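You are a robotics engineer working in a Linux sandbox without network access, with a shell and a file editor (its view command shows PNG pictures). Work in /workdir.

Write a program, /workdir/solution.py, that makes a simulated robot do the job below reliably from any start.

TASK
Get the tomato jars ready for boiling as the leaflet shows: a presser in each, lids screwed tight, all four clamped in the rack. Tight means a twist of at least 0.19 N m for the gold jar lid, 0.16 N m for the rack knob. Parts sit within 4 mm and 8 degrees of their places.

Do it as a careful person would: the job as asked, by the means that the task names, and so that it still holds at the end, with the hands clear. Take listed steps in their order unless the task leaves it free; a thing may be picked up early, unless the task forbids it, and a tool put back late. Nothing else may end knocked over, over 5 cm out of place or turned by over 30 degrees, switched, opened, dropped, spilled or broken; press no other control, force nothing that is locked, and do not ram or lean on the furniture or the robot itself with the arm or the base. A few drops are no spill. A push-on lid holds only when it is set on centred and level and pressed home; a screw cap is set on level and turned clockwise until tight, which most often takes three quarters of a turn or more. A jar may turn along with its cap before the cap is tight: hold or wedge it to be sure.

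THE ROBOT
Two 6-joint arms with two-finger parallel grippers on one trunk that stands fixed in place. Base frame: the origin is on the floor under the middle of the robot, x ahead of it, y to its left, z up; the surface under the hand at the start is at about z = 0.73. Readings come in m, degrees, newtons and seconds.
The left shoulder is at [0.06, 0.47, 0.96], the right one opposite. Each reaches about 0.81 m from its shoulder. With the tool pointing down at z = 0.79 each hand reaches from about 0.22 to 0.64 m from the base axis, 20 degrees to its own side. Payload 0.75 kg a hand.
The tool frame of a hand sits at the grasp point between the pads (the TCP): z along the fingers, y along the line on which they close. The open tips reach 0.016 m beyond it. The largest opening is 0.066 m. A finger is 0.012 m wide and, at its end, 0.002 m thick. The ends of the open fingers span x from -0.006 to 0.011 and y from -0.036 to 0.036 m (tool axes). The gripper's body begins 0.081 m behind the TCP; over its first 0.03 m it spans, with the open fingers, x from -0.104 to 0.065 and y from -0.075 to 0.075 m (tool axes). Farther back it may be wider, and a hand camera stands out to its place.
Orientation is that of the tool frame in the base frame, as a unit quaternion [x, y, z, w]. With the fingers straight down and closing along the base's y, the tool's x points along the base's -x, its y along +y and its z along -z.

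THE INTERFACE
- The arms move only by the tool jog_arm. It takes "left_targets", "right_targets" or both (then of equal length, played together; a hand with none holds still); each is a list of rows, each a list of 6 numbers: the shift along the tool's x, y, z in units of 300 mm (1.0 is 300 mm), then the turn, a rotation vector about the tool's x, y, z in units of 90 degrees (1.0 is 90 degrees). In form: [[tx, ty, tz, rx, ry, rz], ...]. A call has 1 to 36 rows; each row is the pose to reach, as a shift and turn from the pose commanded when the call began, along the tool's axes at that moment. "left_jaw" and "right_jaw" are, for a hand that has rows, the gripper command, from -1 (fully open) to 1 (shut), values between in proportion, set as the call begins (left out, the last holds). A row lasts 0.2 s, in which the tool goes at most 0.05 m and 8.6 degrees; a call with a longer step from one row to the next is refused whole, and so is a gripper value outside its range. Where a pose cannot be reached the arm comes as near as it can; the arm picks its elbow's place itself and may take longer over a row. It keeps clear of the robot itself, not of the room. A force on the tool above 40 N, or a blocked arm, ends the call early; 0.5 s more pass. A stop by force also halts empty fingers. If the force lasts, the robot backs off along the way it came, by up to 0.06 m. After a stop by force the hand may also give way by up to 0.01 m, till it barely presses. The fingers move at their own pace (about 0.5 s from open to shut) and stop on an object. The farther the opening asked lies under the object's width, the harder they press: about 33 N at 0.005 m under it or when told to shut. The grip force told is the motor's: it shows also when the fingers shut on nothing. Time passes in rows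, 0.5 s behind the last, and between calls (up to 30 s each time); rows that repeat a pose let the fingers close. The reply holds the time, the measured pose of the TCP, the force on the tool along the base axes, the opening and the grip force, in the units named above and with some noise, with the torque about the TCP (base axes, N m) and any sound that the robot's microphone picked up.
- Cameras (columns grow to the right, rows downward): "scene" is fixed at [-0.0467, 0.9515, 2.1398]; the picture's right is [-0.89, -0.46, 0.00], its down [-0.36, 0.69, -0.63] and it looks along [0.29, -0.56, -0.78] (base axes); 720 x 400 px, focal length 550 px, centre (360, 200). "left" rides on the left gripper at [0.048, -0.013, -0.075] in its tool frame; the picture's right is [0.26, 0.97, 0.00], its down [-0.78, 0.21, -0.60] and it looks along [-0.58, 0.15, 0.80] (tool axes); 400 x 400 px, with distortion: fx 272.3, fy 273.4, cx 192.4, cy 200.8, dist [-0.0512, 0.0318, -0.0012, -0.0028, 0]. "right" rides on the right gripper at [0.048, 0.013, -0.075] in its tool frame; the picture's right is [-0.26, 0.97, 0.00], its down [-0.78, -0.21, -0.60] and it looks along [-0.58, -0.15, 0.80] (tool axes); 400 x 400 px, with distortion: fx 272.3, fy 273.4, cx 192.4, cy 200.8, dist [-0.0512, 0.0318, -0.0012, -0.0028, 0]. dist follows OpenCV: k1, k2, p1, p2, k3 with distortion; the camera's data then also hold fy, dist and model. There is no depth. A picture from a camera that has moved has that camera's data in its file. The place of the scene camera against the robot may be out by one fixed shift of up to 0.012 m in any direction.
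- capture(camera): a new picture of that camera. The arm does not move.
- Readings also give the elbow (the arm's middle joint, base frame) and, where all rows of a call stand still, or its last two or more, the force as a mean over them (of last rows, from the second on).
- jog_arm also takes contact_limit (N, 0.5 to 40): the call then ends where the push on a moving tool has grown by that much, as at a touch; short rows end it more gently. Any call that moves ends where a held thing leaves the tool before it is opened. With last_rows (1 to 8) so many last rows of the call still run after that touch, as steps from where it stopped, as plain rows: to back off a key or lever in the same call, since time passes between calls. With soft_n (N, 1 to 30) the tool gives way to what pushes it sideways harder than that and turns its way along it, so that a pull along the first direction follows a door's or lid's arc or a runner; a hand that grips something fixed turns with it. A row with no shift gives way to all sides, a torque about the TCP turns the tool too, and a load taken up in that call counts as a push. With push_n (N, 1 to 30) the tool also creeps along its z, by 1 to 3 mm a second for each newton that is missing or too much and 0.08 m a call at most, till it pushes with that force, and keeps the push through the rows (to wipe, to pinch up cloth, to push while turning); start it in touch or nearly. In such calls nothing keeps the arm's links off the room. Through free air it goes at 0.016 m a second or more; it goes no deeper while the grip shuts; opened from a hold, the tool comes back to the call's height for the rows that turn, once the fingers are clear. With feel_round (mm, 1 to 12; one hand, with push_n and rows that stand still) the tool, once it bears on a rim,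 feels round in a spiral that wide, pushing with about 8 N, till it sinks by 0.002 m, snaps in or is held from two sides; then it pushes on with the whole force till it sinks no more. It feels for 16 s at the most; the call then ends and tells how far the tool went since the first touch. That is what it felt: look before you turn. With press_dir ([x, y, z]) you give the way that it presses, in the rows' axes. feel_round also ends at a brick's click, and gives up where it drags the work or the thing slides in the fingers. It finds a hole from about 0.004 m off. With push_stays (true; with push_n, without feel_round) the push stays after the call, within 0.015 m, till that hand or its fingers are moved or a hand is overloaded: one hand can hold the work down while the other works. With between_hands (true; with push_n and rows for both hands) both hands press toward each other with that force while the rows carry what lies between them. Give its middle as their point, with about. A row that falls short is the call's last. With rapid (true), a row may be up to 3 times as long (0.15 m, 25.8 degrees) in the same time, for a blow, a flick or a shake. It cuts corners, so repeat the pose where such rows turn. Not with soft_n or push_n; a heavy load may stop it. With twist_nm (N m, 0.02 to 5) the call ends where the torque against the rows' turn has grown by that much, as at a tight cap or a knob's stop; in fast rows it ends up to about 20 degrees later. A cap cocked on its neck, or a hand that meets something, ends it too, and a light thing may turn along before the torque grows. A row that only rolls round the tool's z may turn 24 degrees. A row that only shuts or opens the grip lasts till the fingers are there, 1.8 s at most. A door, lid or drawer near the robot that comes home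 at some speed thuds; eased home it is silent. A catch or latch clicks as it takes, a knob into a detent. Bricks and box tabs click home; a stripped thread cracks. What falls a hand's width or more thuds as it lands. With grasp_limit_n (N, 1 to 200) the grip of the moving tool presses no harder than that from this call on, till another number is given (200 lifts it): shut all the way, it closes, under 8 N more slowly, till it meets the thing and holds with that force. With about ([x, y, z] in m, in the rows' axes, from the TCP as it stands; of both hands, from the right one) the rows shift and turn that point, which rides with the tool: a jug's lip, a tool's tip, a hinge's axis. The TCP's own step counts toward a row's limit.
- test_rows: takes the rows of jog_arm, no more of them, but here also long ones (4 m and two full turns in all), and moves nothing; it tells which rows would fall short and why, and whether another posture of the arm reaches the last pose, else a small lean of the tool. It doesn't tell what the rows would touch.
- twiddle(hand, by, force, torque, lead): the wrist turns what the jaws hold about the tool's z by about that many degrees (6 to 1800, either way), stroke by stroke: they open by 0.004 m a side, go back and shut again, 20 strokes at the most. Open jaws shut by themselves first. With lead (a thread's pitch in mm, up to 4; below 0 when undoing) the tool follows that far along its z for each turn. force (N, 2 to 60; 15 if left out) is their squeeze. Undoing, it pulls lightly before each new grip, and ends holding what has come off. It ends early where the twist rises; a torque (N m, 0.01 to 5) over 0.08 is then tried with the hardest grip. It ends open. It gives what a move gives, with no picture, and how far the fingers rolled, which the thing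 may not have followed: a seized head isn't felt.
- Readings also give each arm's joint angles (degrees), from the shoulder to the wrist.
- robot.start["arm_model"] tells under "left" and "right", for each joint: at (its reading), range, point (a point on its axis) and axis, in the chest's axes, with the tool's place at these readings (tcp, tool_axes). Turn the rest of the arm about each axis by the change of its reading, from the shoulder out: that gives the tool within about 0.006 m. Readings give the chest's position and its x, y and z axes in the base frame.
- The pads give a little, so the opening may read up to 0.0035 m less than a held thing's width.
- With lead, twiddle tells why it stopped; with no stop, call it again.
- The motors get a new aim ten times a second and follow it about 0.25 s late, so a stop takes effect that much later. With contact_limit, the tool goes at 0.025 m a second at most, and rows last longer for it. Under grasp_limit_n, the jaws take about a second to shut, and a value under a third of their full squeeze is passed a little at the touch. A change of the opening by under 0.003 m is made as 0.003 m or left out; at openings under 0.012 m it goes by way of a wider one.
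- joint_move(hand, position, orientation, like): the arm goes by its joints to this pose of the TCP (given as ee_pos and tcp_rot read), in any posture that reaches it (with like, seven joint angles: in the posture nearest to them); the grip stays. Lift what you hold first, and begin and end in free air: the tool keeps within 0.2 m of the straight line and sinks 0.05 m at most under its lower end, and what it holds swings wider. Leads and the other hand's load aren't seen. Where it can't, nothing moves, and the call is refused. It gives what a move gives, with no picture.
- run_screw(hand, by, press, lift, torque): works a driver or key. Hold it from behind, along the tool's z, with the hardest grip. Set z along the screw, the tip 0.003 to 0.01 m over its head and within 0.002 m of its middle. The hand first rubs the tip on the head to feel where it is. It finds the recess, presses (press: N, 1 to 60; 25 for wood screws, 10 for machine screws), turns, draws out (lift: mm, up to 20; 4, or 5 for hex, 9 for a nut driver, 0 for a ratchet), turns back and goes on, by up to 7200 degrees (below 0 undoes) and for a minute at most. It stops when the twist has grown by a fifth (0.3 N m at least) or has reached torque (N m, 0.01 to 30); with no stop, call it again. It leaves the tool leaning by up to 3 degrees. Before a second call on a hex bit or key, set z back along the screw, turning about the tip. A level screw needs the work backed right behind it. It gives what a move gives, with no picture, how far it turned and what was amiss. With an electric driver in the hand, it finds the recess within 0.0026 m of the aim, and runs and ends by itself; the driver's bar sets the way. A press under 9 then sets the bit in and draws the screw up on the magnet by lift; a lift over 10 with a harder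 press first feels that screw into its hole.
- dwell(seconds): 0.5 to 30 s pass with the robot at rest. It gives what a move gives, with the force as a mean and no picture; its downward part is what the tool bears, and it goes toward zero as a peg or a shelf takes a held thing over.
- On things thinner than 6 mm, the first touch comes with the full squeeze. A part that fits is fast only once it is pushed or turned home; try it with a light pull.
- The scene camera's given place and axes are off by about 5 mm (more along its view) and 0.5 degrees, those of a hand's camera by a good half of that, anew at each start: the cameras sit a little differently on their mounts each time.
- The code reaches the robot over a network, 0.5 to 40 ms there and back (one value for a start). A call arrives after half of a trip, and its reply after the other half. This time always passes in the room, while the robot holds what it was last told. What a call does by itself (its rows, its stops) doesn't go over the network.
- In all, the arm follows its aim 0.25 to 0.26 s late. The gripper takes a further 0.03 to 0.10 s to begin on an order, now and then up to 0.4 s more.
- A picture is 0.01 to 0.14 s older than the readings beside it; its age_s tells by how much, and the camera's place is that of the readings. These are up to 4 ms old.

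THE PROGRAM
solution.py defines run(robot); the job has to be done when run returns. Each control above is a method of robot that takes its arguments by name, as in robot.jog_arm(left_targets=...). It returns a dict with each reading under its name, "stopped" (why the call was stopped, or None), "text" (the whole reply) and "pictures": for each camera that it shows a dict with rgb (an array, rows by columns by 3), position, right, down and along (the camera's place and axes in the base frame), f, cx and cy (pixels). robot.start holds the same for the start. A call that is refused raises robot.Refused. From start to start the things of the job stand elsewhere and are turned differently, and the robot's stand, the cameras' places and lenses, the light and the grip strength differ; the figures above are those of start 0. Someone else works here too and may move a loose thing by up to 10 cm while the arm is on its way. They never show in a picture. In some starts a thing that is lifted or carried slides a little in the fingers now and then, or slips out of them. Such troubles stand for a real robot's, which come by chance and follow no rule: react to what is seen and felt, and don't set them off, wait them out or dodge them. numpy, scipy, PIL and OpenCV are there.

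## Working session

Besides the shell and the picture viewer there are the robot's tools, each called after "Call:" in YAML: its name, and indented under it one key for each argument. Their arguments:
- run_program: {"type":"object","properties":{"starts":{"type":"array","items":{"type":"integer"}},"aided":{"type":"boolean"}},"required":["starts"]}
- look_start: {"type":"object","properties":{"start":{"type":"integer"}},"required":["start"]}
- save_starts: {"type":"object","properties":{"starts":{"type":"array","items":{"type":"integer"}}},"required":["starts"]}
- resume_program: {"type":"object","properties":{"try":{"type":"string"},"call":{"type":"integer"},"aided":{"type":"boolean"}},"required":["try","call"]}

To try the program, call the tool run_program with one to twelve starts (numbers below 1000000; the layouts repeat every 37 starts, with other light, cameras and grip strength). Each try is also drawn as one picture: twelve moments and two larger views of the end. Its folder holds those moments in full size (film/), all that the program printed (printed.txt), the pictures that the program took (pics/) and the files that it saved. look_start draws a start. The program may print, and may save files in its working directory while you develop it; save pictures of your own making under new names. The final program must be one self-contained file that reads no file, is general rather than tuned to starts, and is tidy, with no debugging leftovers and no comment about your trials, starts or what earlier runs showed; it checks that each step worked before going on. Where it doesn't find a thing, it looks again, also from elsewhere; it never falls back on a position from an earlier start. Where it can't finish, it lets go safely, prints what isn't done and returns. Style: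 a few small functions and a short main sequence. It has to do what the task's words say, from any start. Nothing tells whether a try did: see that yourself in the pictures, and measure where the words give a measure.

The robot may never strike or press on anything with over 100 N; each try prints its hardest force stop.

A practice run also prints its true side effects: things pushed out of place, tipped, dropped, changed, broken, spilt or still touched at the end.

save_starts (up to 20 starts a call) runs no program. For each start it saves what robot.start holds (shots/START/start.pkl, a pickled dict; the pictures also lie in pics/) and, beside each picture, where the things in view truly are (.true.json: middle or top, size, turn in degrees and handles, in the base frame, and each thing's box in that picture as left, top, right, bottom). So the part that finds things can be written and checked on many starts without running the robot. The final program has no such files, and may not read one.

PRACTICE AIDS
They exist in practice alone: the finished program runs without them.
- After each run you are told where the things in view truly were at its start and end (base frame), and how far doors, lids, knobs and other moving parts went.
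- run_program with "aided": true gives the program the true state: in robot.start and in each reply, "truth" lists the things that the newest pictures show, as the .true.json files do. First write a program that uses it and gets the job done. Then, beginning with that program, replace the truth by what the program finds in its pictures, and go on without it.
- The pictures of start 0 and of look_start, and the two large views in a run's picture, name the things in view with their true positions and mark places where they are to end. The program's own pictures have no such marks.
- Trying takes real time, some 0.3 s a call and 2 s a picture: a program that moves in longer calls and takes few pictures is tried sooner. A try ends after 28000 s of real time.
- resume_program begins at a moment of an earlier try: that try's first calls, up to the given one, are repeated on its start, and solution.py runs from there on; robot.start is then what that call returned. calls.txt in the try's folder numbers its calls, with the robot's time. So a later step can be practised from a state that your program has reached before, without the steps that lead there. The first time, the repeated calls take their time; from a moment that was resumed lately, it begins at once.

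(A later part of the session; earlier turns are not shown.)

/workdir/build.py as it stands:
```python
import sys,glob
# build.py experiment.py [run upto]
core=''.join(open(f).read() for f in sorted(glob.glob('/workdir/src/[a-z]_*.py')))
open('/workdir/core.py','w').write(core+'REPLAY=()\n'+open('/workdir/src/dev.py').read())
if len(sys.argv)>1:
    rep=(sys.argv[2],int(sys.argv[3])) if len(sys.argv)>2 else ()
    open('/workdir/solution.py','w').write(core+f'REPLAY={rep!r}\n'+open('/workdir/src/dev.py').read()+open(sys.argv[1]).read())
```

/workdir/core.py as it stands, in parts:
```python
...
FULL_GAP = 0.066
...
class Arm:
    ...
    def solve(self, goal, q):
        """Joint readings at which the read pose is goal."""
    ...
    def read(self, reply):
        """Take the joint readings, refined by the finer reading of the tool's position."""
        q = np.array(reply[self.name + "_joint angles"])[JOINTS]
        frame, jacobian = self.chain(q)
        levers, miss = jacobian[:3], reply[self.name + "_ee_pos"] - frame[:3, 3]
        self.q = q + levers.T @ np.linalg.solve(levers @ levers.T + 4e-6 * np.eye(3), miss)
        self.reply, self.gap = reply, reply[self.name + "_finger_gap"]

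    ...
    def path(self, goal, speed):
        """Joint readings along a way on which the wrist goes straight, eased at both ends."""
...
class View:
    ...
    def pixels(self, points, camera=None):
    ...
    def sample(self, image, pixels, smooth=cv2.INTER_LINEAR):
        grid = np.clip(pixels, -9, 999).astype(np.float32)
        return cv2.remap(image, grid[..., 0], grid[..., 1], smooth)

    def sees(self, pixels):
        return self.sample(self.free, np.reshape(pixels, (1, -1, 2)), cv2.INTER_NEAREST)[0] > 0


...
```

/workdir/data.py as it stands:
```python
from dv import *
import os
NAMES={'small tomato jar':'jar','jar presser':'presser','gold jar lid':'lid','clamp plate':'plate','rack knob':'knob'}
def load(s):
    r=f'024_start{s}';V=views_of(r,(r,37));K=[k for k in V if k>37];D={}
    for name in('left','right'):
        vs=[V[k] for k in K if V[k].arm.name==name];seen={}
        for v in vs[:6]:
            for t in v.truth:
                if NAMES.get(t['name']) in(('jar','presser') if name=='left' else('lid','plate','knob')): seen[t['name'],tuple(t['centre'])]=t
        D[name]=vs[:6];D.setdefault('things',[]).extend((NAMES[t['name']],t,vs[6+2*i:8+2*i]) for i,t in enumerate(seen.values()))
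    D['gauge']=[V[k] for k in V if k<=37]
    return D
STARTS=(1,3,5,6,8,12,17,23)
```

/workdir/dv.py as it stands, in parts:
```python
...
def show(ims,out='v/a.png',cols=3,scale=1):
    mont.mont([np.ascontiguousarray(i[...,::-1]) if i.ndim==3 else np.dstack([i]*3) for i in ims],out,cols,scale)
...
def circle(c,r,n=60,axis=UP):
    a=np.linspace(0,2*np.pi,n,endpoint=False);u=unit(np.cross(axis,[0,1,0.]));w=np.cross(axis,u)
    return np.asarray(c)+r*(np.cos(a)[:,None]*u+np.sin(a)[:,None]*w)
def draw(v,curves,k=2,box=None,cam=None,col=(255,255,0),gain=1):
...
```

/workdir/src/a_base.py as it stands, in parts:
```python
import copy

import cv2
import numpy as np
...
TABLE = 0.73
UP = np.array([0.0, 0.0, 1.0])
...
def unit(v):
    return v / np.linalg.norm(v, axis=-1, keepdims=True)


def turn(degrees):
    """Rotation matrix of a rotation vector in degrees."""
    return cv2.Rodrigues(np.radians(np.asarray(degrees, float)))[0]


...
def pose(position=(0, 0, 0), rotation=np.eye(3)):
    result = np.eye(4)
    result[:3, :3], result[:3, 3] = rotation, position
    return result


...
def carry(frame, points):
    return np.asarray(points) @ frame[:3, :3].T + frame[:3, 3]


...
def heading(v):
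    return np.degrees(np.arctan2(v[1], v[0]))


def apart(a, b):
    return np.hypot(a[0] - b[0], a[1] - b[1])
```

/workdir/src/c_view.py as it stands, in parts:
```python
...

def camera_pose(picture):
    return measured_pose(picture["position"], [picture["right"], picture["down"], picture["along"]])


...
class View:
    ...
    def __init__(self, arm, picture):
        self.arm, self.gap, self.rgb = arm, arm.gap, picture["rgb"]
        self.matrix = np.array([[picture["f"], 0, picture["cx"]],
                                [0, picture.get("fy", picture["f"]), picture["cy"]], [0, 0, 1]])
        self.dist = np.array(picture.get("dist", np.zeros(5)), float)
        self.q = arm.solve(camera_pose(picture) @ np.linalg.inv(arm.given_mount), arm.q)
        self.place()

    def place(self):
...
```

View /workdir/v/a.png

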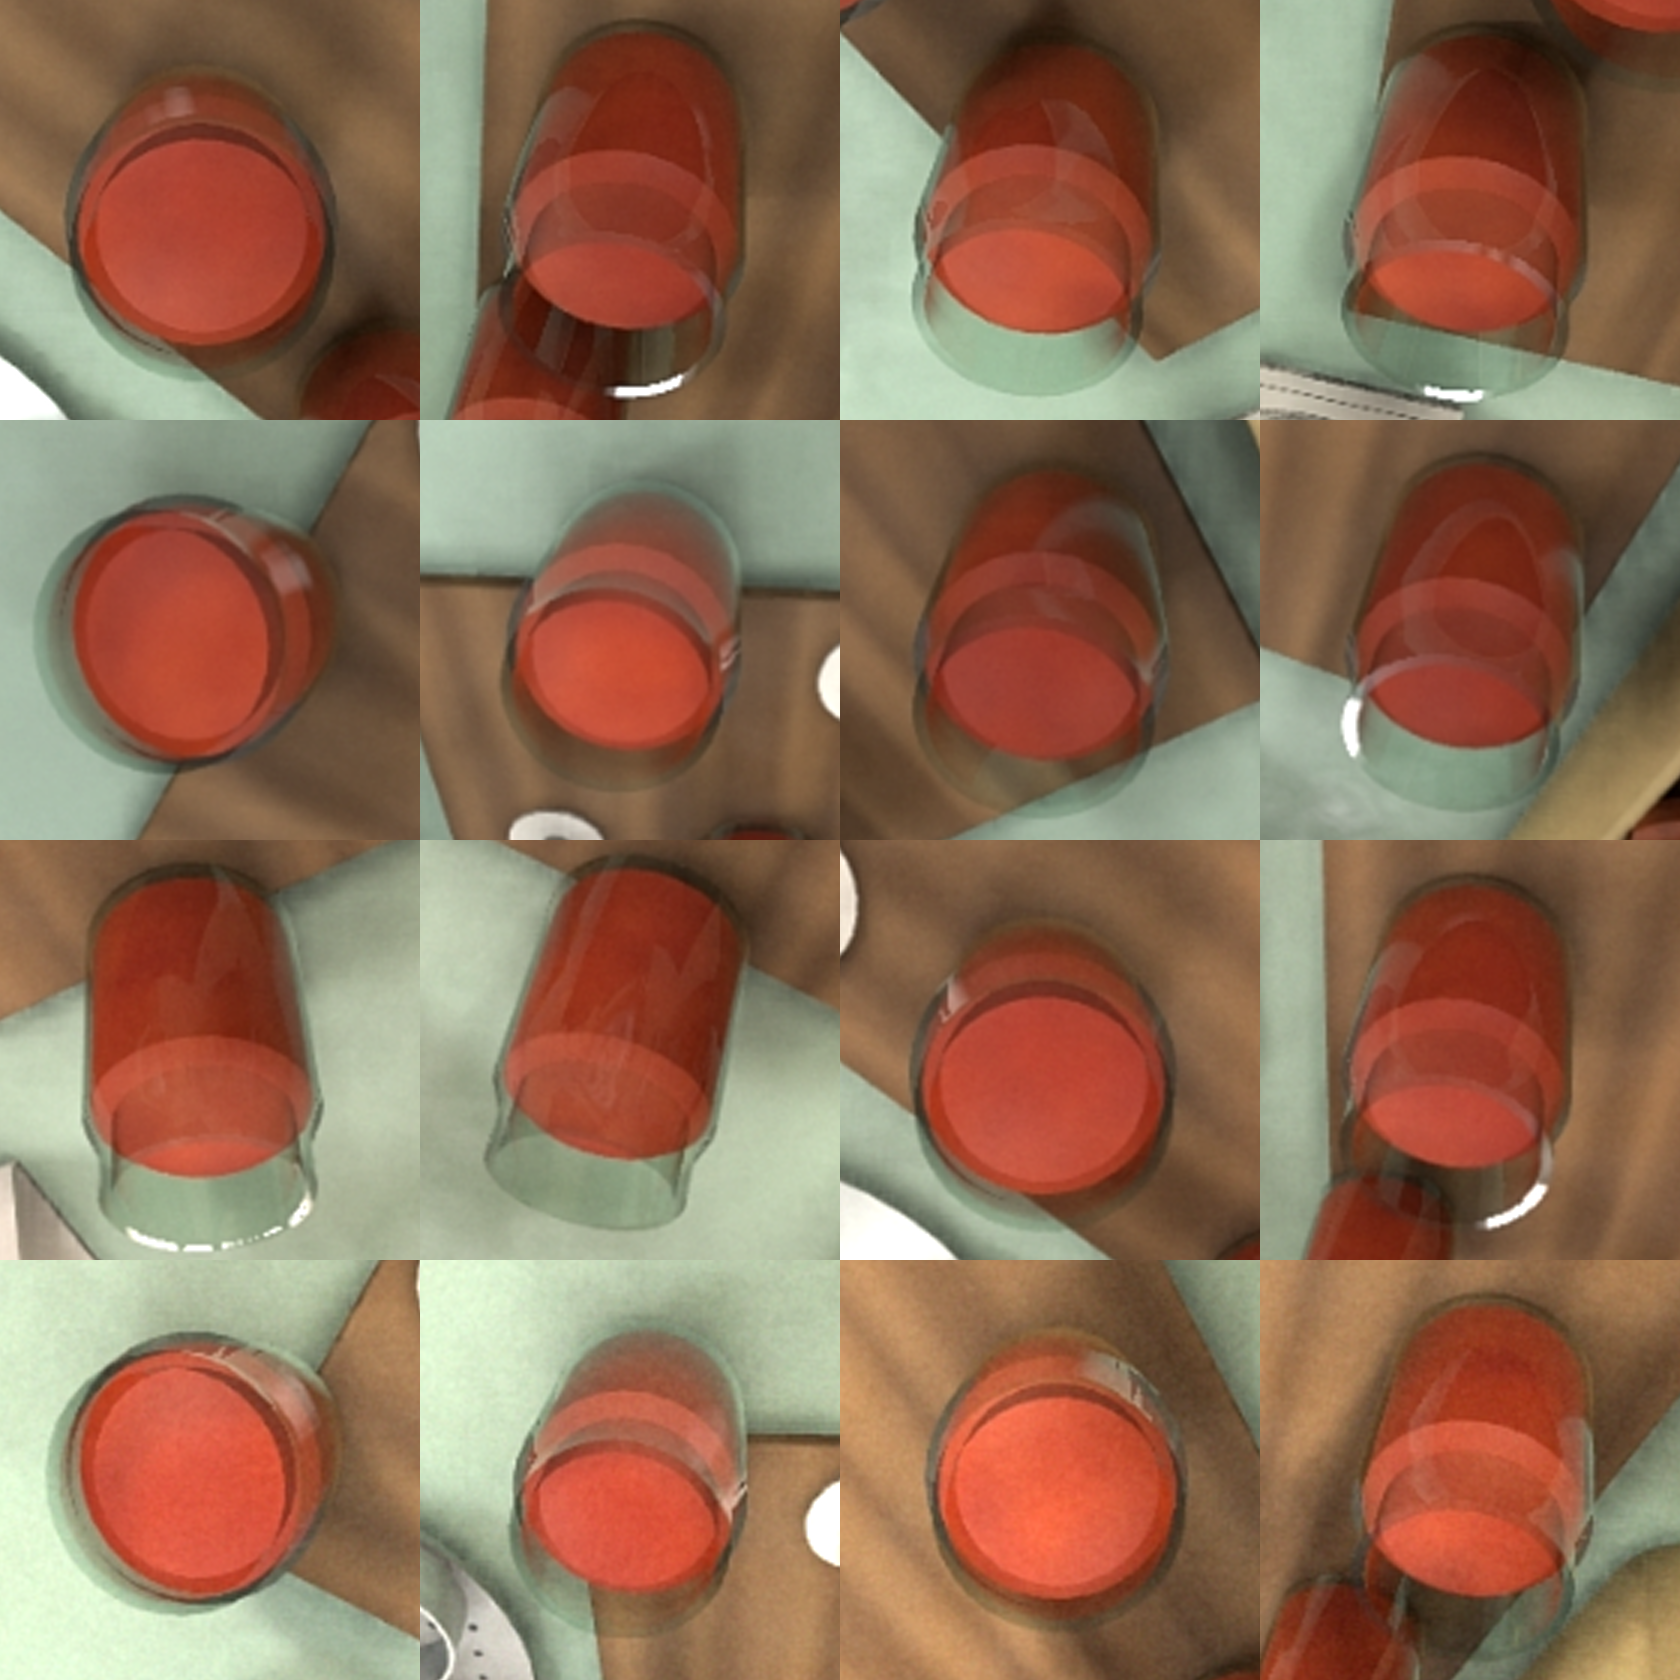

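```bash
cd /workdir && cat > /tmp/p.py <<'EOF'
import sys;sys.path.insert(0,'/workdir')
from data import *
ims=[]
for s in(3,6,12,17,23):
    D=load(s)
    for kind,n,h in(('presser',1,35),('lid',1,50),('knob',1,35),('plate',1,90)):
        T=[x for x in D['things'] if x[0]==kind];T.sort(key=lambda x:-x[1]['tilt'])
        for k,t,vs in T[:n]:
            for v in vs: ims.append(cv2.resize(draw(v,[],k=3,box=(t['centre'],h),gain=1.1),(240,240)))
show(ims,cols=8)
EOF
python /tmp/p.py
```

```text
(no output)
```

View /workdir/v/a.png

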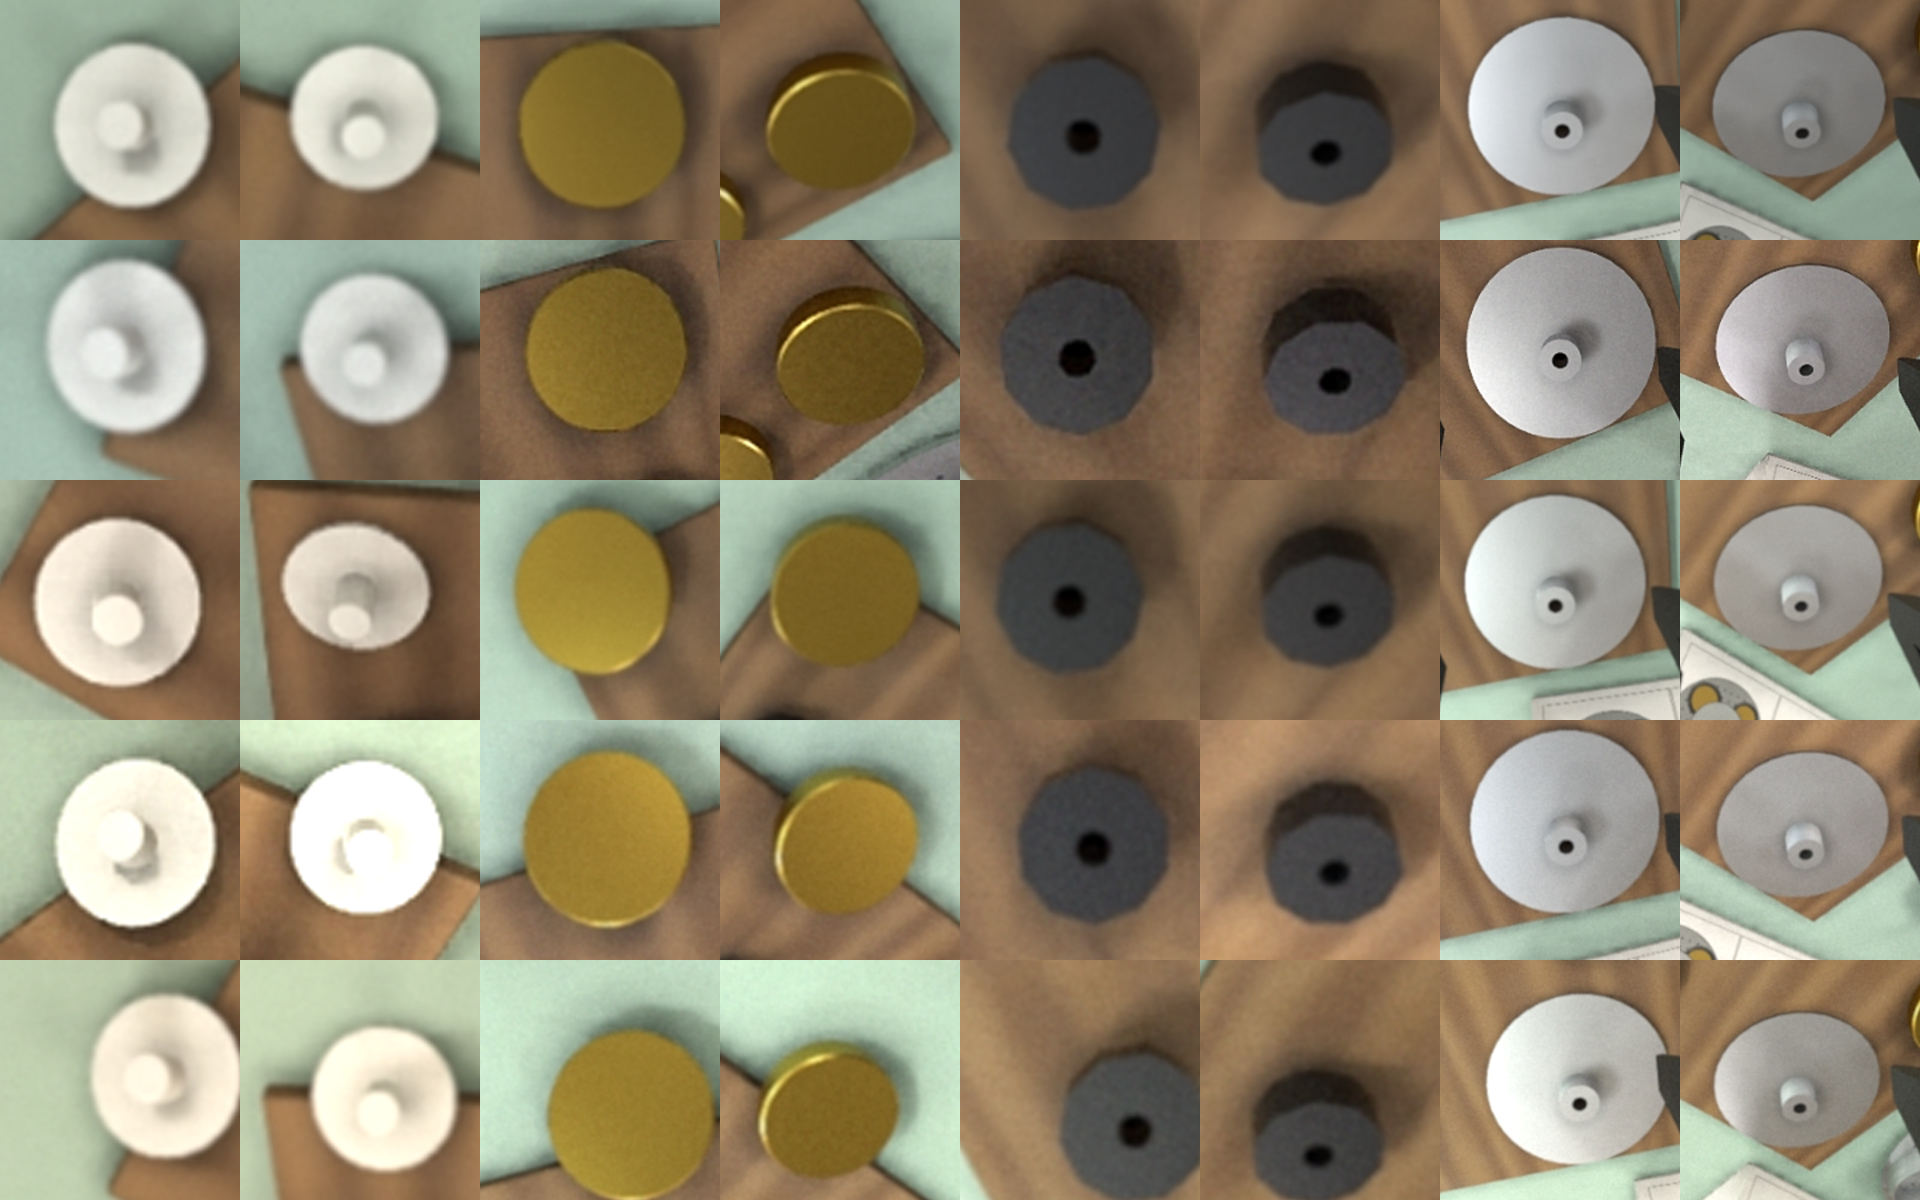

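```bash
cd /workdir && cat > /tmp/p.py <<'EOF'
import sys;sys.path.insert(0,'/workdir')
from data import *
rows={}
def feat(c):
    c=np.asarray(c,float)+4;return [np.log(c[0]/c[1]),np.log(c[2]/c[1]),np.log(c[1])]
def patch(v,c,r):
    px=v.pixels(circle(c,r,16));ok=v.sees(px)
    if ok.sum()>10: return np.median(v.sample(v.rgb,px[ok][None])[0],0)
for s in STARTS:
    D=load(s)
    for side in('left','right'):
        vs=D[side]+[v for k,t,w in D['things'] for v in w if v.arm.name==side]
        al=np.concatenate([v.rgb[v.free>0][::37] for v in D[side]]).astype(float)+4
        f=np.c_[np.log(al[:,0]/al[:,1]),np.log(al[:,2]/al[:,1]),np.log(al[:,1])]
        g=np.median(f[(f[:,0]<-0.03)&(f[:,2]>4.3)],0);w=np.median(f[(f[:,0]>.2)&(f[:,0]<.5)&(f[:,1]<-.15)],0)
        print(s,side,'table',g,'wood',w-g)
        for v in vs:
            for k,t,_ in D['things']:
                c=np.array(t['centre']);h,r={'jar':(.019,.012),'presser':(-.006,.014),'lid':(.006,.016),'plate':(-.008,.04),'knob':(.01,.01)}[k]
                p=patch(v,c+[0,0,h],r)
                if p is not None and (v.arm.name=='left')==(k in('jar','presser')) and np.linalg.norm(v.camera[:2,3]-c[:2])<0.25: rows.setdefault(k,[]).append(feat(p)-g)
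for k,a in rows.items(): print(k,len(a));print(np.percentile(a,[1,5,25,50,75,95,99],axis=0).T)
EOF
python /tmp/p.py
```

```text
1 left table [-0.12 -0.14  5.03] wood [ 0.38 -0.22 -0.73]
1 right table [-0.12 -0.15  5.27] wood [ 0.36 -0.21 -0.64]
3 left table [-0.12 -0.12  5.02] wood [ 0.38 -0.21 -0.62]
3 right table [-0.13 -0.09  5.16] wood [ 0.36 -0.2  -0.66]
5 left table [-0.11 -0.12  4.92] wood [ 0.37 -0.22 -0.66]
5 right table [-0.13 -0.13  5.17] wood [ 0.36 -0.2  -0.65]
6 left table [-0.14 -0.08  5.  ] wood [ 0.38 -0.21 -0.66]
6 right table [-0.1  -0.1   5.15] wood [ 0.36 -0.2  -0.67]
8 left table [-0.14 -0.12  4.91] wood [ 0.38 -0.21 -0.66]
8 right table [-0.11 -0.13  5.08] wood [ 0.36 -0.2  -0.64]
12 left table [-0.08 -0.14  5.03] wood [ 0.37 -0.22 -0.6 ]
12 right table [-0.13 -0.11  5.24] wood [ 0.36 -0.2  -0.64]
17 left table [-0.09 -0.16  5.12] wood [ 0.37 -0.21 -0.55]
17 right table [-0.12 -0.09  5.33] wood [ 0.36 -0.21 -0.65]
23 left table [-0.07 -0.17  5.19] wood [ 0.37 -0.22 -0.61]
23 right table [-0.12 -0.12  5.38] wood [ 0.35 -0.22 -0.67]
presser 218
[[ 0.06  0.1   0.12  0.13  0.13  0.14  0.16]
 [ 0.02  0.05  0.06  0.06  0.07  0.07  0.09]
 [-0.05  0.05  0.17  0.26  0.3   0.36  0.41]]
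jar 198
[[ 0.75  0.79  0.88  0.93  0.97  1.01  1.05]
 [-0.31 -0.27 -0.21 -0.19 -0.15 -0.1  -0.07]
 [-1.24 -1.13 -0.98 -0.91 -0.84 -0.76 -0.73]]
lid 215
[[ 0.12  0.16  0.3   0.32  0.34  0.36  0.37]
 [-0.9  -0.86 -0.82 -0.79 -0.75 -0.5   0.05]
 [-0.96 -0.84 -0.64 -0.48 -0.25  0.21  0.38]]
plate 54
[[ 0.1   0.11  0.12  0.13  0.13  0.15  0.16]
 [ 0.05  0.06  0.08  0.09  0.09  0.1   0.11]
 [-0.43 -0.36 -0.19 -0.09 -0.05  0.15  0.24]]
knob 67
[[ 0.08  0.08  0.11  0.13  0.14  0.18  0.29]
 [-0.12  0.04  0.1   0.11  0.12  0.13  0.14]
 [-1.59 -1.42 -1.2  -1.06 -0.83 -0.41 -0.31]]
```

```bash
cd /workdir && cat > src/e_things.py <<'EOF'


# ---------------------------------------------------------------- the loose things

@dataclass(frozen=True)
class Kind:
    """A kind of round thing. Heights count from its foot, along its axis."""
    name: str
    radius: float
    height: float
    drum: tuple         # radius, bottom and top of the cylinder that makes its outline
    rings: tuple        # radius and height of further circles that show on it
    colour: tuple       # log red/green, log blue/green and log green, against the table's
    spread: tuple
    width: float        # of the part that is gripped
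    grip_height: float  # of the middle of the grip
    grip_depth: float   # of that point along the fingers
    opening: float


JAR = Kind("jar", 0.0285, 0.082, (0.026, 0.003, 0.06), ((0.026, 0.06),),
           (0.95, -0.25, -1.1), (0.3, 0.35, 0.9), 0.057, 0.055, 0.009, FULL_GAP)
PRESSER = Kind("presser", 0.02, 0.017, (0.02, 0, 0.003), (),
               (0.13, 0.065, 0.25), (0.08, 0.08, 0.4), 0.012, 0.0115, 0.0105, 0.028)
LID = Kind("lid", 0.028, 0.012, (0.028, 0, 0.0115), (),
           (0.32, -0.8, -0.4), (0.2, 0.35, 1.0), 0.056, 0.007, 0.0105, FULL_GAP)
PLATE = Kind("clamp plate", 0.058, 0.021, (0.058, 0, 0.003), ((0.0045, 0.021),),
             (0.13, 0.09, -0.05), (0.08, 0.08, 0.5), 0.024, 0.013, 0.009, 0.044)
KNOB = Kind("knob", 0.018, 0.02, (0.0176, 0.004, 0.02), ((0.0176, 0.02), (0.0041, 0.02)),
            (0.13, 0.11, -1.0), (0.11, 0.14, 0.7), 0.035, 0.012, 0.009, 0.052)

CELL = 0.002
MAP = np.stack(np.meshgrid(np.arange(0.15, 0.82, CELL), np.arange(-0.62, 0.62, CELL), indexing="ij"), -1)


def ring(count):
    angles = np.linspace(0, 2 * np.pi, count, endpoint=False)
    return np.c_[np.cos(angles), np.sin(angles), np.zeros(count)]


def tones(view):
    red, green, blue = np.log(cv2.GaussianBlur(view.rgb.astype(np.float32), (0, 0), 1) + 4).transpose(2, 0, 1)
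    return np.dstack([red - green, blue - green, green])


def table_tone(views):
    seen = np.concatenate([tones(view)[view.free > 0] for view in views])
    return np.median(seen[(seen[:, 0] < -0.03) & (seen[:, 2] > 4.3)], 0)


def likeness(view, kind):
    """How well each pixel's colour suits that kind, from 0 to 1."""
    squares = np.sum(((tones(view) - view.arm.table_tone - kind.colour) / kind.spread) ** 2, 2)
    return (1 / (1 + squares ** 3)).astype(np.float32)


def disc(radius):
    line = np.arange(-int(radius / CELL), int(radius / CELL) + 1) * CELL
    return (np.hypot(line, line[:, None]) <= radius).astype(np.float32)


def standing_out(view, kind):
    """For each place on the map: how much a disc of that kind's size and colour stands out
    from its surroundings there, and how well the view shows the place."""
    radius, bottom, top = kind.drum
    like, scores, shown = likeness(view, kind), [], 1
    inner, middle, outer = disc(0.85 * radius), disc(radius + 0.004), disc(radius + 0.012)
    for height in {top} if top - bottom < 0.03 else {bottom, top}:
        pixels = view.pixels(np.dstack([MAP, np.full(MAP.shape[:2], TABLE + 0.005 + height)]))
        free = view.sample(view.free, pixels, cv2.INTER_NEAREST).astype(np.float32)
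        both = np.dstack([view.sample(like, pixels) * free, free])
        inside = cv2.filter2D(both, -1, inner)
        around = cv2.filter2D(both, -1, outer) - cv2.filter2D(both, -1, middle)
        scores.append(inside[..., 0] / (inside[..., 1] + 1) - around[..., 0] / (np.abs(around[..., 1]) + 1))
        shown = np.minimum(shown, (inside[..., 1] + around[..., 1]) / (inner.sum() + outer.sum() - middle.sum()))
    steep = unit(view.camera[:3, 3] - np.dstack([MAP, np.full(MAP.shape[:2], TABLE)]))[..., 2]
    return np.mean(scores, 0), np.clip(2.5 * shown - 1.5, 0, 1) * np.clip(3 * steep - 1.5, 0, 1)


def candidates(views, kind, least=0.4):
    """Places where the views show something like that kind, the likeliest first."""
    scores, weights = np.array([standing_out(view, kind) for view in views]).swapaxes(0, 1)
    merged = (scores * weights).sum(0) / (weights.sum(0) + 0.1)
    merged = cv2.GaussianBlur(merged, (0, 0), 1.5)
    places = []
    while merged.max() > least:
        best = MAP[np.unravel_index(merged.argmax(), merged.shape)]
        places.append(np.array([*best, TABLE + 0.005, merged.max()]))
        merged[np.linalg.norm(MAP - best, axis=2) < 1.8 * kind.radius] = 0
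    return places


def contour(kind, place, view):
    """Points on the thing's visible edges, and the edges' directions, in its own axes."""
    radius, bottom, top = kind.drum
    eye = carry(np.linalg.inv(place), view.camera[:3, 3])
    spokes = ring(60)
    points = [spokes * radius + np.where(spokes @ eye > radius, bottom, top)[:, None] * UP]
    tangents = [np.cross(UP, spokes)]
    if np.hypot(*eye[:2]) > 1.5 * radius:
        heights = np.arange(bottom + 0.004, top - 0.002, 0.004)[:, None] * UP
        for side in (-1, 1):
            angle = heading(eye) + side * np.degrees(np.arccos(radius / np.hypot(*eye[:2])))
            points.append(turn(UP * angle)[:, 0] * radius + heights)
            tangents.append(np.tile(side * UP, (len(heights), 1)))
    for size, height in kind.rings:
        spokes = ring(40 if size > 0.01 else 24)
        points.append(spokes * size + height * UP)
        tangents.append(np.cross(UP, spokes))
    return np.concatenate(points), np.concatenate(tangents)


def edges(view, kind, place, reach):
    """Points of the contour, their normals in the picture, the strongest change of colour
    within reach pixels of each, and its strength."""
    points, tangents = contour(kind, place, view)
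    pixels = view.pixels(carry(place, points))
    normals = unit((view.pixels(carry(place, points + 1e-4 * tangents)) - pixels)[:, ::-1] * [1, -1])
    free = view.sees(pixels + reach * normals) & view.sees(pixels - reach * normals)
    steps = np.arange(-reach - 1.5, reach + 1.6, 0.5)
    profiles = view.sample(view.colours, pixels[:, None] + steps[:, None] * normals[:, None], cv2.INTER_CUBIC)
    slope = np.linalg.norm(profiles[:, 4:] - profiles[:, :-4], axis=2)
    best = (np.sqrt(slope) * np.exp(-0.3 * (steps[2:-2] / reach) ** 2))[:, 1:-1].argmax(1) + 1
    a, b, c = (slope[np.arange(len(slope)), best + k] for k in (-1, 0, 1))
    offset = steps[best + 2] + np.clip(0.25 * (a - c) / np.minimum(a - 2 * b + c, -1e-6), -0.5, 0.5)
    return points[free], normals[free], (pixels + offset[:, None] * normals)[free], b[free]


def fit(kind, views, guess, spread, axes=np.eye(3), reaches=(10, 7, 4, 2, 2)):
    """Fit a thing's pose to its edges in the views. spread tells how far the guess may be off:
    three shifts (mm) and two turns (degrees) about the grip's middle, in the given axes.
    Returns the pose and the share of the contour that the pictures bear out."""
    middle = carry(guess, UP * kind.grip_height)

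    def placed(x):
        rotation = turn(axes @ [x[3], x[4], 0])
        return pose(middle - rotation @ middle + axes @ x[:3] / 1000, rotation) @ guess

    def misses(x):
        return np.concatenate([np.sum((view.pixels(carry(placed(x), points)) - seen) * normals, 1) + x[5]
                               for view, (points, normals, seen, _) in zip(views, found)])

    x = np.zeros(6)
    for reach in reaches:
        found = [edges(view, kind, placed(x), reach) for view in views]
        strength = np.concatenate([each[3] for each in found])
        weights = np.clip(strength / 20, 0, 1)
        for _ in range(4):
            miss = misses(x)
            trust = weights / (1 + (miss / (0.25 * reach)) ** 2) / max(0.7, 0.3 * reach) ** 2
            slopes = np.array([misses(x + 0.01 * step) - miss for step in np.eye(6)]) / 0.01
            prior = 1 / np.r_[spread, 0.1] ** 2
            x = x - np.linalg.solve(slopes * trust @ slopes.T + np.diag(prior), slopes * trust @ miss + prior * x)
    return placed(x), np.sum((np.abs(misses(x)) < 1) & (strength > 8)) / max(len(strength), 25 * len(views))
EOF
python - <<'EOF'
import re
s=open('/workdir/src/a_base.py').read()
s=s.replace('import copy\n','import copy\nfrom dataclasses import dataclass\n');open('/workdir/src/a_base.py','w').write(s)
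s=open('/workdir/src/c_view.py').read()
s=s.replace('''        self.q = arm.solve(''','''        self.colours = cv2.GaussianBlur(np.float32(self.rgb @ COLOUR_AXES.T), (0, 0), 0.7)
        self.q = arm.solve(''').replace('''

def camera_pose''','''COLOUR_AXES = np.array([[0.33, 0.33, 0.33], [1, -1, 0], [0.5, 0.5, -1]])


def camera_pose''',1)
open('/workdir/src/c_view.py','w').write(s)
EOF
python build.py; cat > t20.py <<'EOF'
from data import *
import time
KS={'jar':JAR,'presser':PRESSER,'lid':LID,'plate':PLATE,'knob':KNOB}
for s in STARTS:
    D=load(s)
    for side in('left','right'): D[side][0].arm.table_tone=table_tone([v for v in D['gauge'] if v.arm.name==side])
    for k,K in KS.items():
        t0=time.time();C=candidates(D['left']+D['right'],K,0.25);T=[t for kk,t,_ in D['things'] if kk==k]
        out=[]
        for c in C:
            d=min(apart(c,t['centre']) for t in T)
            out.append('%.2f(%.0f)'%(c[3],d*1000) if d<0.02 else 'X%.2f@%.2f,%.2f'%(c[3],c[0],c[1]))
        print(s,k,len(T),*out,'%.1fs'%(time.time()-t0))
EOF
python t20.py
```

```text
1 jar 4 0.60(1) 0.59(2) 0.57(4) 0.40(1) X0.25@0.75,0.29 1.3s
1 presser 4 0.87(2) 0.84(4) 0.84(3) 0.82(2) X0.50@0.76,-0.21 X0.41@0.52,0.08 X0.40@0.76,-0.14 X0.38@0.33,-0.52 X0.37@0.56,0.05 X0.37@0.52,-0.09 X0.36@0.76,0.10 X0.35@0.29,-0.52 X0.34@0.82,-0.17 X0.32@0.81,-0.22 X0.32@0.76,0.17 X0.30@0.50,-0.52 X0.30@0.76,-0.07 X0.29@0.47,0.05 X0.29@0.43,0.01 X0.28@0.60,-0.20 X0.28@0.62,-0.17 X0.28@0.60,-0.02 X0.28@0.75,-0.18 X0.26@0.62,-0.23 X0.26@0.47,-0.05 X0.25@0.76,-0.10 0.8s
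1 lid 4 0.83(3) 0.77(1) 0.76(2) 0.71(3) 0.7s
1 plate 1 0.90(0) X0.38@0.52,0.05 X0.37@0.56,-0.05 X0.32@0.78,-0.19 X0.27@0.77,0.06 X0.27@0.77,-0.09 0.9s
1 knob 1 0.62(3) X0.42@0.57,0.02 X0.38@0.47,-0.07 X0.38@0.82,-0.17 X0.37@0.54,0.08 X0.34@0.15,-0.03 X0.33@0.47,0.03 X0.32@0.57,-0.07 X0.31@0.15,-0.13 X0.31@0.15,0.14 X0.25@0.15,-0.06 X0.25@0.15,0.06 0.7s
3 jar 4 0.64(4) 0.58(2) 0.57(5) 0.53(4) 1.3s
3 presser 4 0.88(2) 0.87(3) 0.84(1) 0.81(4) X0.55@0.72,-0.21 X0.51@0.32,-0.52 X0.45@0.46,0.10 X0.41@0.71,0.18 X0.41@0.42,0.07 X0.41@0.46,-0.07 X0.41@0.38,0.02 X0.40@0.72,-0.14 X0.38@0.71,0.11 X0.37@0.57,-0.16 X0.37@0.55,0.02 X0.35@0.56,-0.22 X0.33@0.79,-0.52 X0.32@0.50,-0.52 X0.32@0.51,0.07 X0.32@0.28,-0.52 X0.31@0.72,-0.06 X0.31@0.77,-0.22 X0.29@0.42,-0.03 X0.28@0.82,-0.22 X0.28@0.72,-0.11 X0.28@0.82,0.18 X0.28@0.51,-0.03 X0.27@0.80,0.04 X0.27@0.59,-0.24 X0.26@0.77,0.18 0.8s
3 lid 4 0.88(1) 0.79(1) 0.71(2) 0.66(4) 0.7s
3 plate 1 0.89(4) X0.34@0.46,0.08 X0.32@0.73,0.06 X0.31@0.74,-0.12 X0.28@0.46,-0.04 X0.26@0.73,0.17 0.8s
3 knob 1 0.75(2) X0.38@0.52,-0.04 X0.37@0.42,-0.05 X0.35@0.52,0.05 X0.31@0.77,-0.16 X0.30@0.42,0.05 X0.28@0.15,-0.14 X0.28@0.15,0.14 X0.28@0.15,0.06 X0.27@0.79,0.01 X0.27@0.15,-0.07 X0.27@0.15,-0.04 0.7s
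5 jar 4 0.61(3) 0.60(1) 0.57(1) 0.52(1) 1.3s
5 presser 4 0.85(1) 0.83(3) 0.78(2) 0.63(2) X0.51@0.75,-0.21 X0.41@0.52,-0.18 X0.40@0.75,-0.14 X0.38@0.51,-0.01 X0.38@0.60,-0.32 X0.36@0.76,0.12 X0.36@0.66,-0.30 X0.36@0.42,-0.09 X0.34@0.68,-0.34 X0.33@0.61,-0.37 X0.32@0.76,-0.05 X0.32@0.66,-0.37 X0.31@0.77,0.17 X0.31@0.80,-0.22 X0.30@0.46,-0.04 X0.29@0.75,-0.09 X0.27@0.46,-0.14 X0.26@0.55,-0.14 X0.26@0.79,0.08 X0.26@0.74,-0.18 0.8s
5 lid 4 0.91(2) 0.88(1) 0.82(3) 0.69(3) 0.7s
5 plate 1 0.86(1) X0.37@0.45,-0.09 X0.32@0.56,-0.05 X0.28@0.77,-0.20 X0.28@0.76,-0.09 X0.27@0.78,0.14 0.8s
5 knob 1 0.82(1) X0.35@0.56,-0.16 X0.34@0.47,-0.06 X0.33@0.47,-0.16 X0.31@0.15,-0.04 X0.30@0.15,-0.12 X0.27@0.15,0.05 X0.27@0.82,-0.17 X0.25@0.57,-0.06 0.8s
6 jar 4 0.65(6) 0.60(4) 0.55(3) 0.53(4) 1.3s
6 presser 4 0.85(5) 0.84(4) 0.84(5) 0.82(2) X0.53@0.72,-0.24 X0.48@0.71,0.15 X0.44@0.45,-0.19 X0.41@0.71,-0.17 X0.41@0.57,-0.26 X0.38@0.71,-0.09 X0.38@0.71,-0.20 X0.35@0.82,0.13 X0.35@0.55,-0.29 X0.35@0.48,-0.05 X0.34@0.62,-0.33 X0.34@0.44,-0.01 X0.32@0.59,-0.34 X0.32@0.82,-0.07 X0.31@0.48,-0.14 X0.30@0.71,0.07 X0.30@0.79,0.01 X0.30@0.52,-0.11 X0.29@0.39,-0.05 X0.28@0.71,-0.13 X0.28@0.41,-0.19 X0.27@0.71,-0.06 X0.27@0.76,0.15 X0.26@0.82,-0.13 X0.26@0.39,-0.14 0.8s
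6 lid 4 0.87(4) 0.87(4) 0.86(3) 0.78(4) 0.7s
6 plate 1 0.78(2) X0.35@0.72,0.12 X0.34@0.74,-0.15 X0.34@0.73,-0.04 X0.31@0.44,-0.04 X0.29@0.43,-0.15 0.9s
6 knob 1 0.80(4) X0.39@0.49,-0.16 X0.38@0.49,-0.07 X0.36@0.15,-0.02 X0.34@0.15,-0.14 X0.33@0.15,-0.09 X0.31@0.15,0.06 X0.31@0.15,0.09 X0.31@0.77,-0.19 X0.26@0.15,0.13 X0.25@0.46,-0.01 0.8s
8 jar 4 0.58(11) 0.55(12) 0.54(11) 0.41(7) 1.3s
8 presser 4 0.85(9) 0.84(9) 0.83(10) 0.81(9) X0.45@0.54,0.04 X0.44@0.78,0.13 X0.41@0.77,-0.25 X0.40@0.77,-0.18 X0.38@0.54,-0.13 X0.36@0.59,0.01 X0.35@0.78,0.06 X0.33@0.63,-0.31 X0.32@0.45,-0.04 X0.31@0.77,-0.10 X0.30@0.63,-0.05 X0.29@0.82,-0.25 X0.28@0.67,-0.32 X0.26@0.49,-0.09 X0.26@0.77,-0.13 0.8s
8 lid 4 0.89(5) 0.88(6) 0.72(8) 0.63(9) 0.7s
8 plate 1 0.89(9) X0.35@0.48,-0.04 X0.35@0.82,0.13 X0.30@0.78,-0.24 X0.30@0.60,-0.00 X0.25@0.78,-0.13 0.9s
8 knob 1 0.79(6) X0.41@0.60,-0.10 X0.38@0.60,-0.01 X0.34@0.50,-0.01 X0.34@0.57,0.04 X0.32@0.50,-0.11 X0.32@0.15,0.06 X0.30@0.15,0.13 X0.27@0.77,-0.21 X0.26@0.15,0.10 0.8s
12 jar 4 0.66(4) 0.63(3) 0.57(5) 0.56(3) 1.3s
12 presser 4 0.85(1) 0.84(3) 0.84(2) 0.69(3) X0.55@0.69,-0.23 X0.46@0.48,0.09 X0.41@0.33,-0.52 X0.41@0.70,-0.15 X0.40@0.49,-0.09 X0.38@0.29,-0.52 X0.36@0.69,-0.19 X0.36@0.53,0.05 X0.36@0.56,-0.18 X0.35@0.82,-0.24 X0.35@0.70,-0.09 X0.34@0.71,0.08 X0.34@0.58,-0.24 X0.34@0.72,0.16 X0.33@0.73,-0.24 X0.33@0.43,0.05 X0.33@0.39,0.01 X0.32@0.57,0.00 X0.30@0.43,-0.04 X0.30@0.52,-0.04 X0.30@0.55,-0.21 X0.28@0.50,-0.52 X0.26@0.70,-0.05 X0.26@0.47,-0.02 X0.25@0.77,-0.24 X0.25@0.79,-0.52 0.8s
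12 lid 4 0.86(3) 0.86(5) 0.66(3) 0.66(4) 0.7s
12 plate 1 0.88(4) X0.36@0.72,-0.14 X0.35@0.49,0.06 X0.35@0.72,-0.03 X0.33@0.54,-0.04 X0.31@0.73,0.13 X0.26@0.43,-0.04 0.9s
12 knob 1 0.75(5) X0.46@0.54,0.04 X0.38@0.44,-0.06 X0.38@0.15,-0.14 X0.35@0.15,-0.02 X0.34@0.44,0.03 X0.31@0.75,-0.18 X0.30@0.15,0.08 X0.30@0.15,-0.07 X0.30@0.54,-0.06 X0.30@0.15,-0.11 X0.29@0.51,0.09 X0.28@0.15,0.13 0.8s
17 jar 4 0.62(3) 0.61(1) 0.59(1) 0.54(1) 1.3s
17 presser 4 0.87(4) 0.86(1) 0.82(3) 0.67(1) X0.56@0.30,-0.52 X0.51@0.72,-0.25 X0.50@0.33,-0.52 X0.48@0.70,0.13 X0.45@0.49,-0.52 X0.40@0.72,-0.19 X0.38@0.49,0.09 X0.35@0.82,-0.09 X0.35@0.47,-0.08 X0.34@0.71,-0.11 X0.32@0.70,0.06 X0.31@0.79,-0.52 X0.30@0.54,0.06 X0.30@0.55,-0.21 X0.28@0.77,-0.26 X0.28@0.71,-0.15 X0.27@0.40,0.02 X0.27@0.71,-0.07 X0.27@0.81,0.09 X0.25@0.79,-0.01 X0.25@0.76,0.13 X0.25@0.58,-0.24 0.8s
17 lid 4 0.88(2) 0.85(3) 0.70(4) 0.70(2) 0.7s
17 plate 1 0.88(3) X0.35@0.74,-0.17 X0.33@0.54,-0.04 X0.32@0.49,0.06 X0.32@0.71,0.10 X0.31@0.73,-0.06 X0.31@0.82,0.12 X0.25@0.44,-0.03 0.9s
17 knob 1 0.83(1) X0.36@0.54,0.03 X0.34@0.15,0.14 X0.33@0.44,-0.05 X0.29@0.15,-0.08 X0.28@0.15,0.08 X0.27@0.45,0.04 X0.27@0.52,0.09 X0.26@0.15,-0.12 X0.26@0.15,-0.04 0.8s
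23 jar 4 0.64(14) 0.62(13) 0.60(12) 0.56(10) X0.25@0.68,0.49 1.3s
23 presser 4 0.84(11) 0.83(5) 0.82(7) 0.81(7) X0.50@0.71,-0.15 X0.45@0.34,-0.52 X0.44@0.30,-0.52 X0.43@0.55,0.10 X0.41@0.51,-0.03 X0.41@0.47,0.02 X0.40@0.71,-0.09 X0.40@0.50,-0.52 X0.37@0.76,-0.15 X0.33@0.58,-0.22 X0.33@0.80,0.11 X0.32@0.56,-0.08 X0.32@0.60,0.07 X0.32@0.58,-0.16 X0.32@0.80,-0.15 X0.31@0.65,-0.20 X0.30@0.71,-0.06 X0.30@0.64,0.01 X0.29@0.71,-0.00 X0.28@0.76,-0.09 X0.28@0.63,-0.23 X0.26@0.79,-0.51 X0.26@0.51,0.07 X0.25@0.52,-0.07 0.8s
23 lid 4 0.85(17) 0.81(13) 0.68(15) 0.56(17) 0.7s
23 plate 1 0.89(16) X0.42@0.56,-0.04 X0.38@0.55,0.07 X0.34@0.74,-0.12 X0.33@0.73,0.12 X0.28@0.73,-0.02 0.9s
23 knob 1 0.67(17) X0.43@0.58,0.10 X0.43@0.78,0.08 X0.40@0.51,-0.05 X0.39@0.61,-0.05 X0.36@0.61,0.05 X0.33@0.52,0.05 X0.28@0.76,-0.09 0.7s
```

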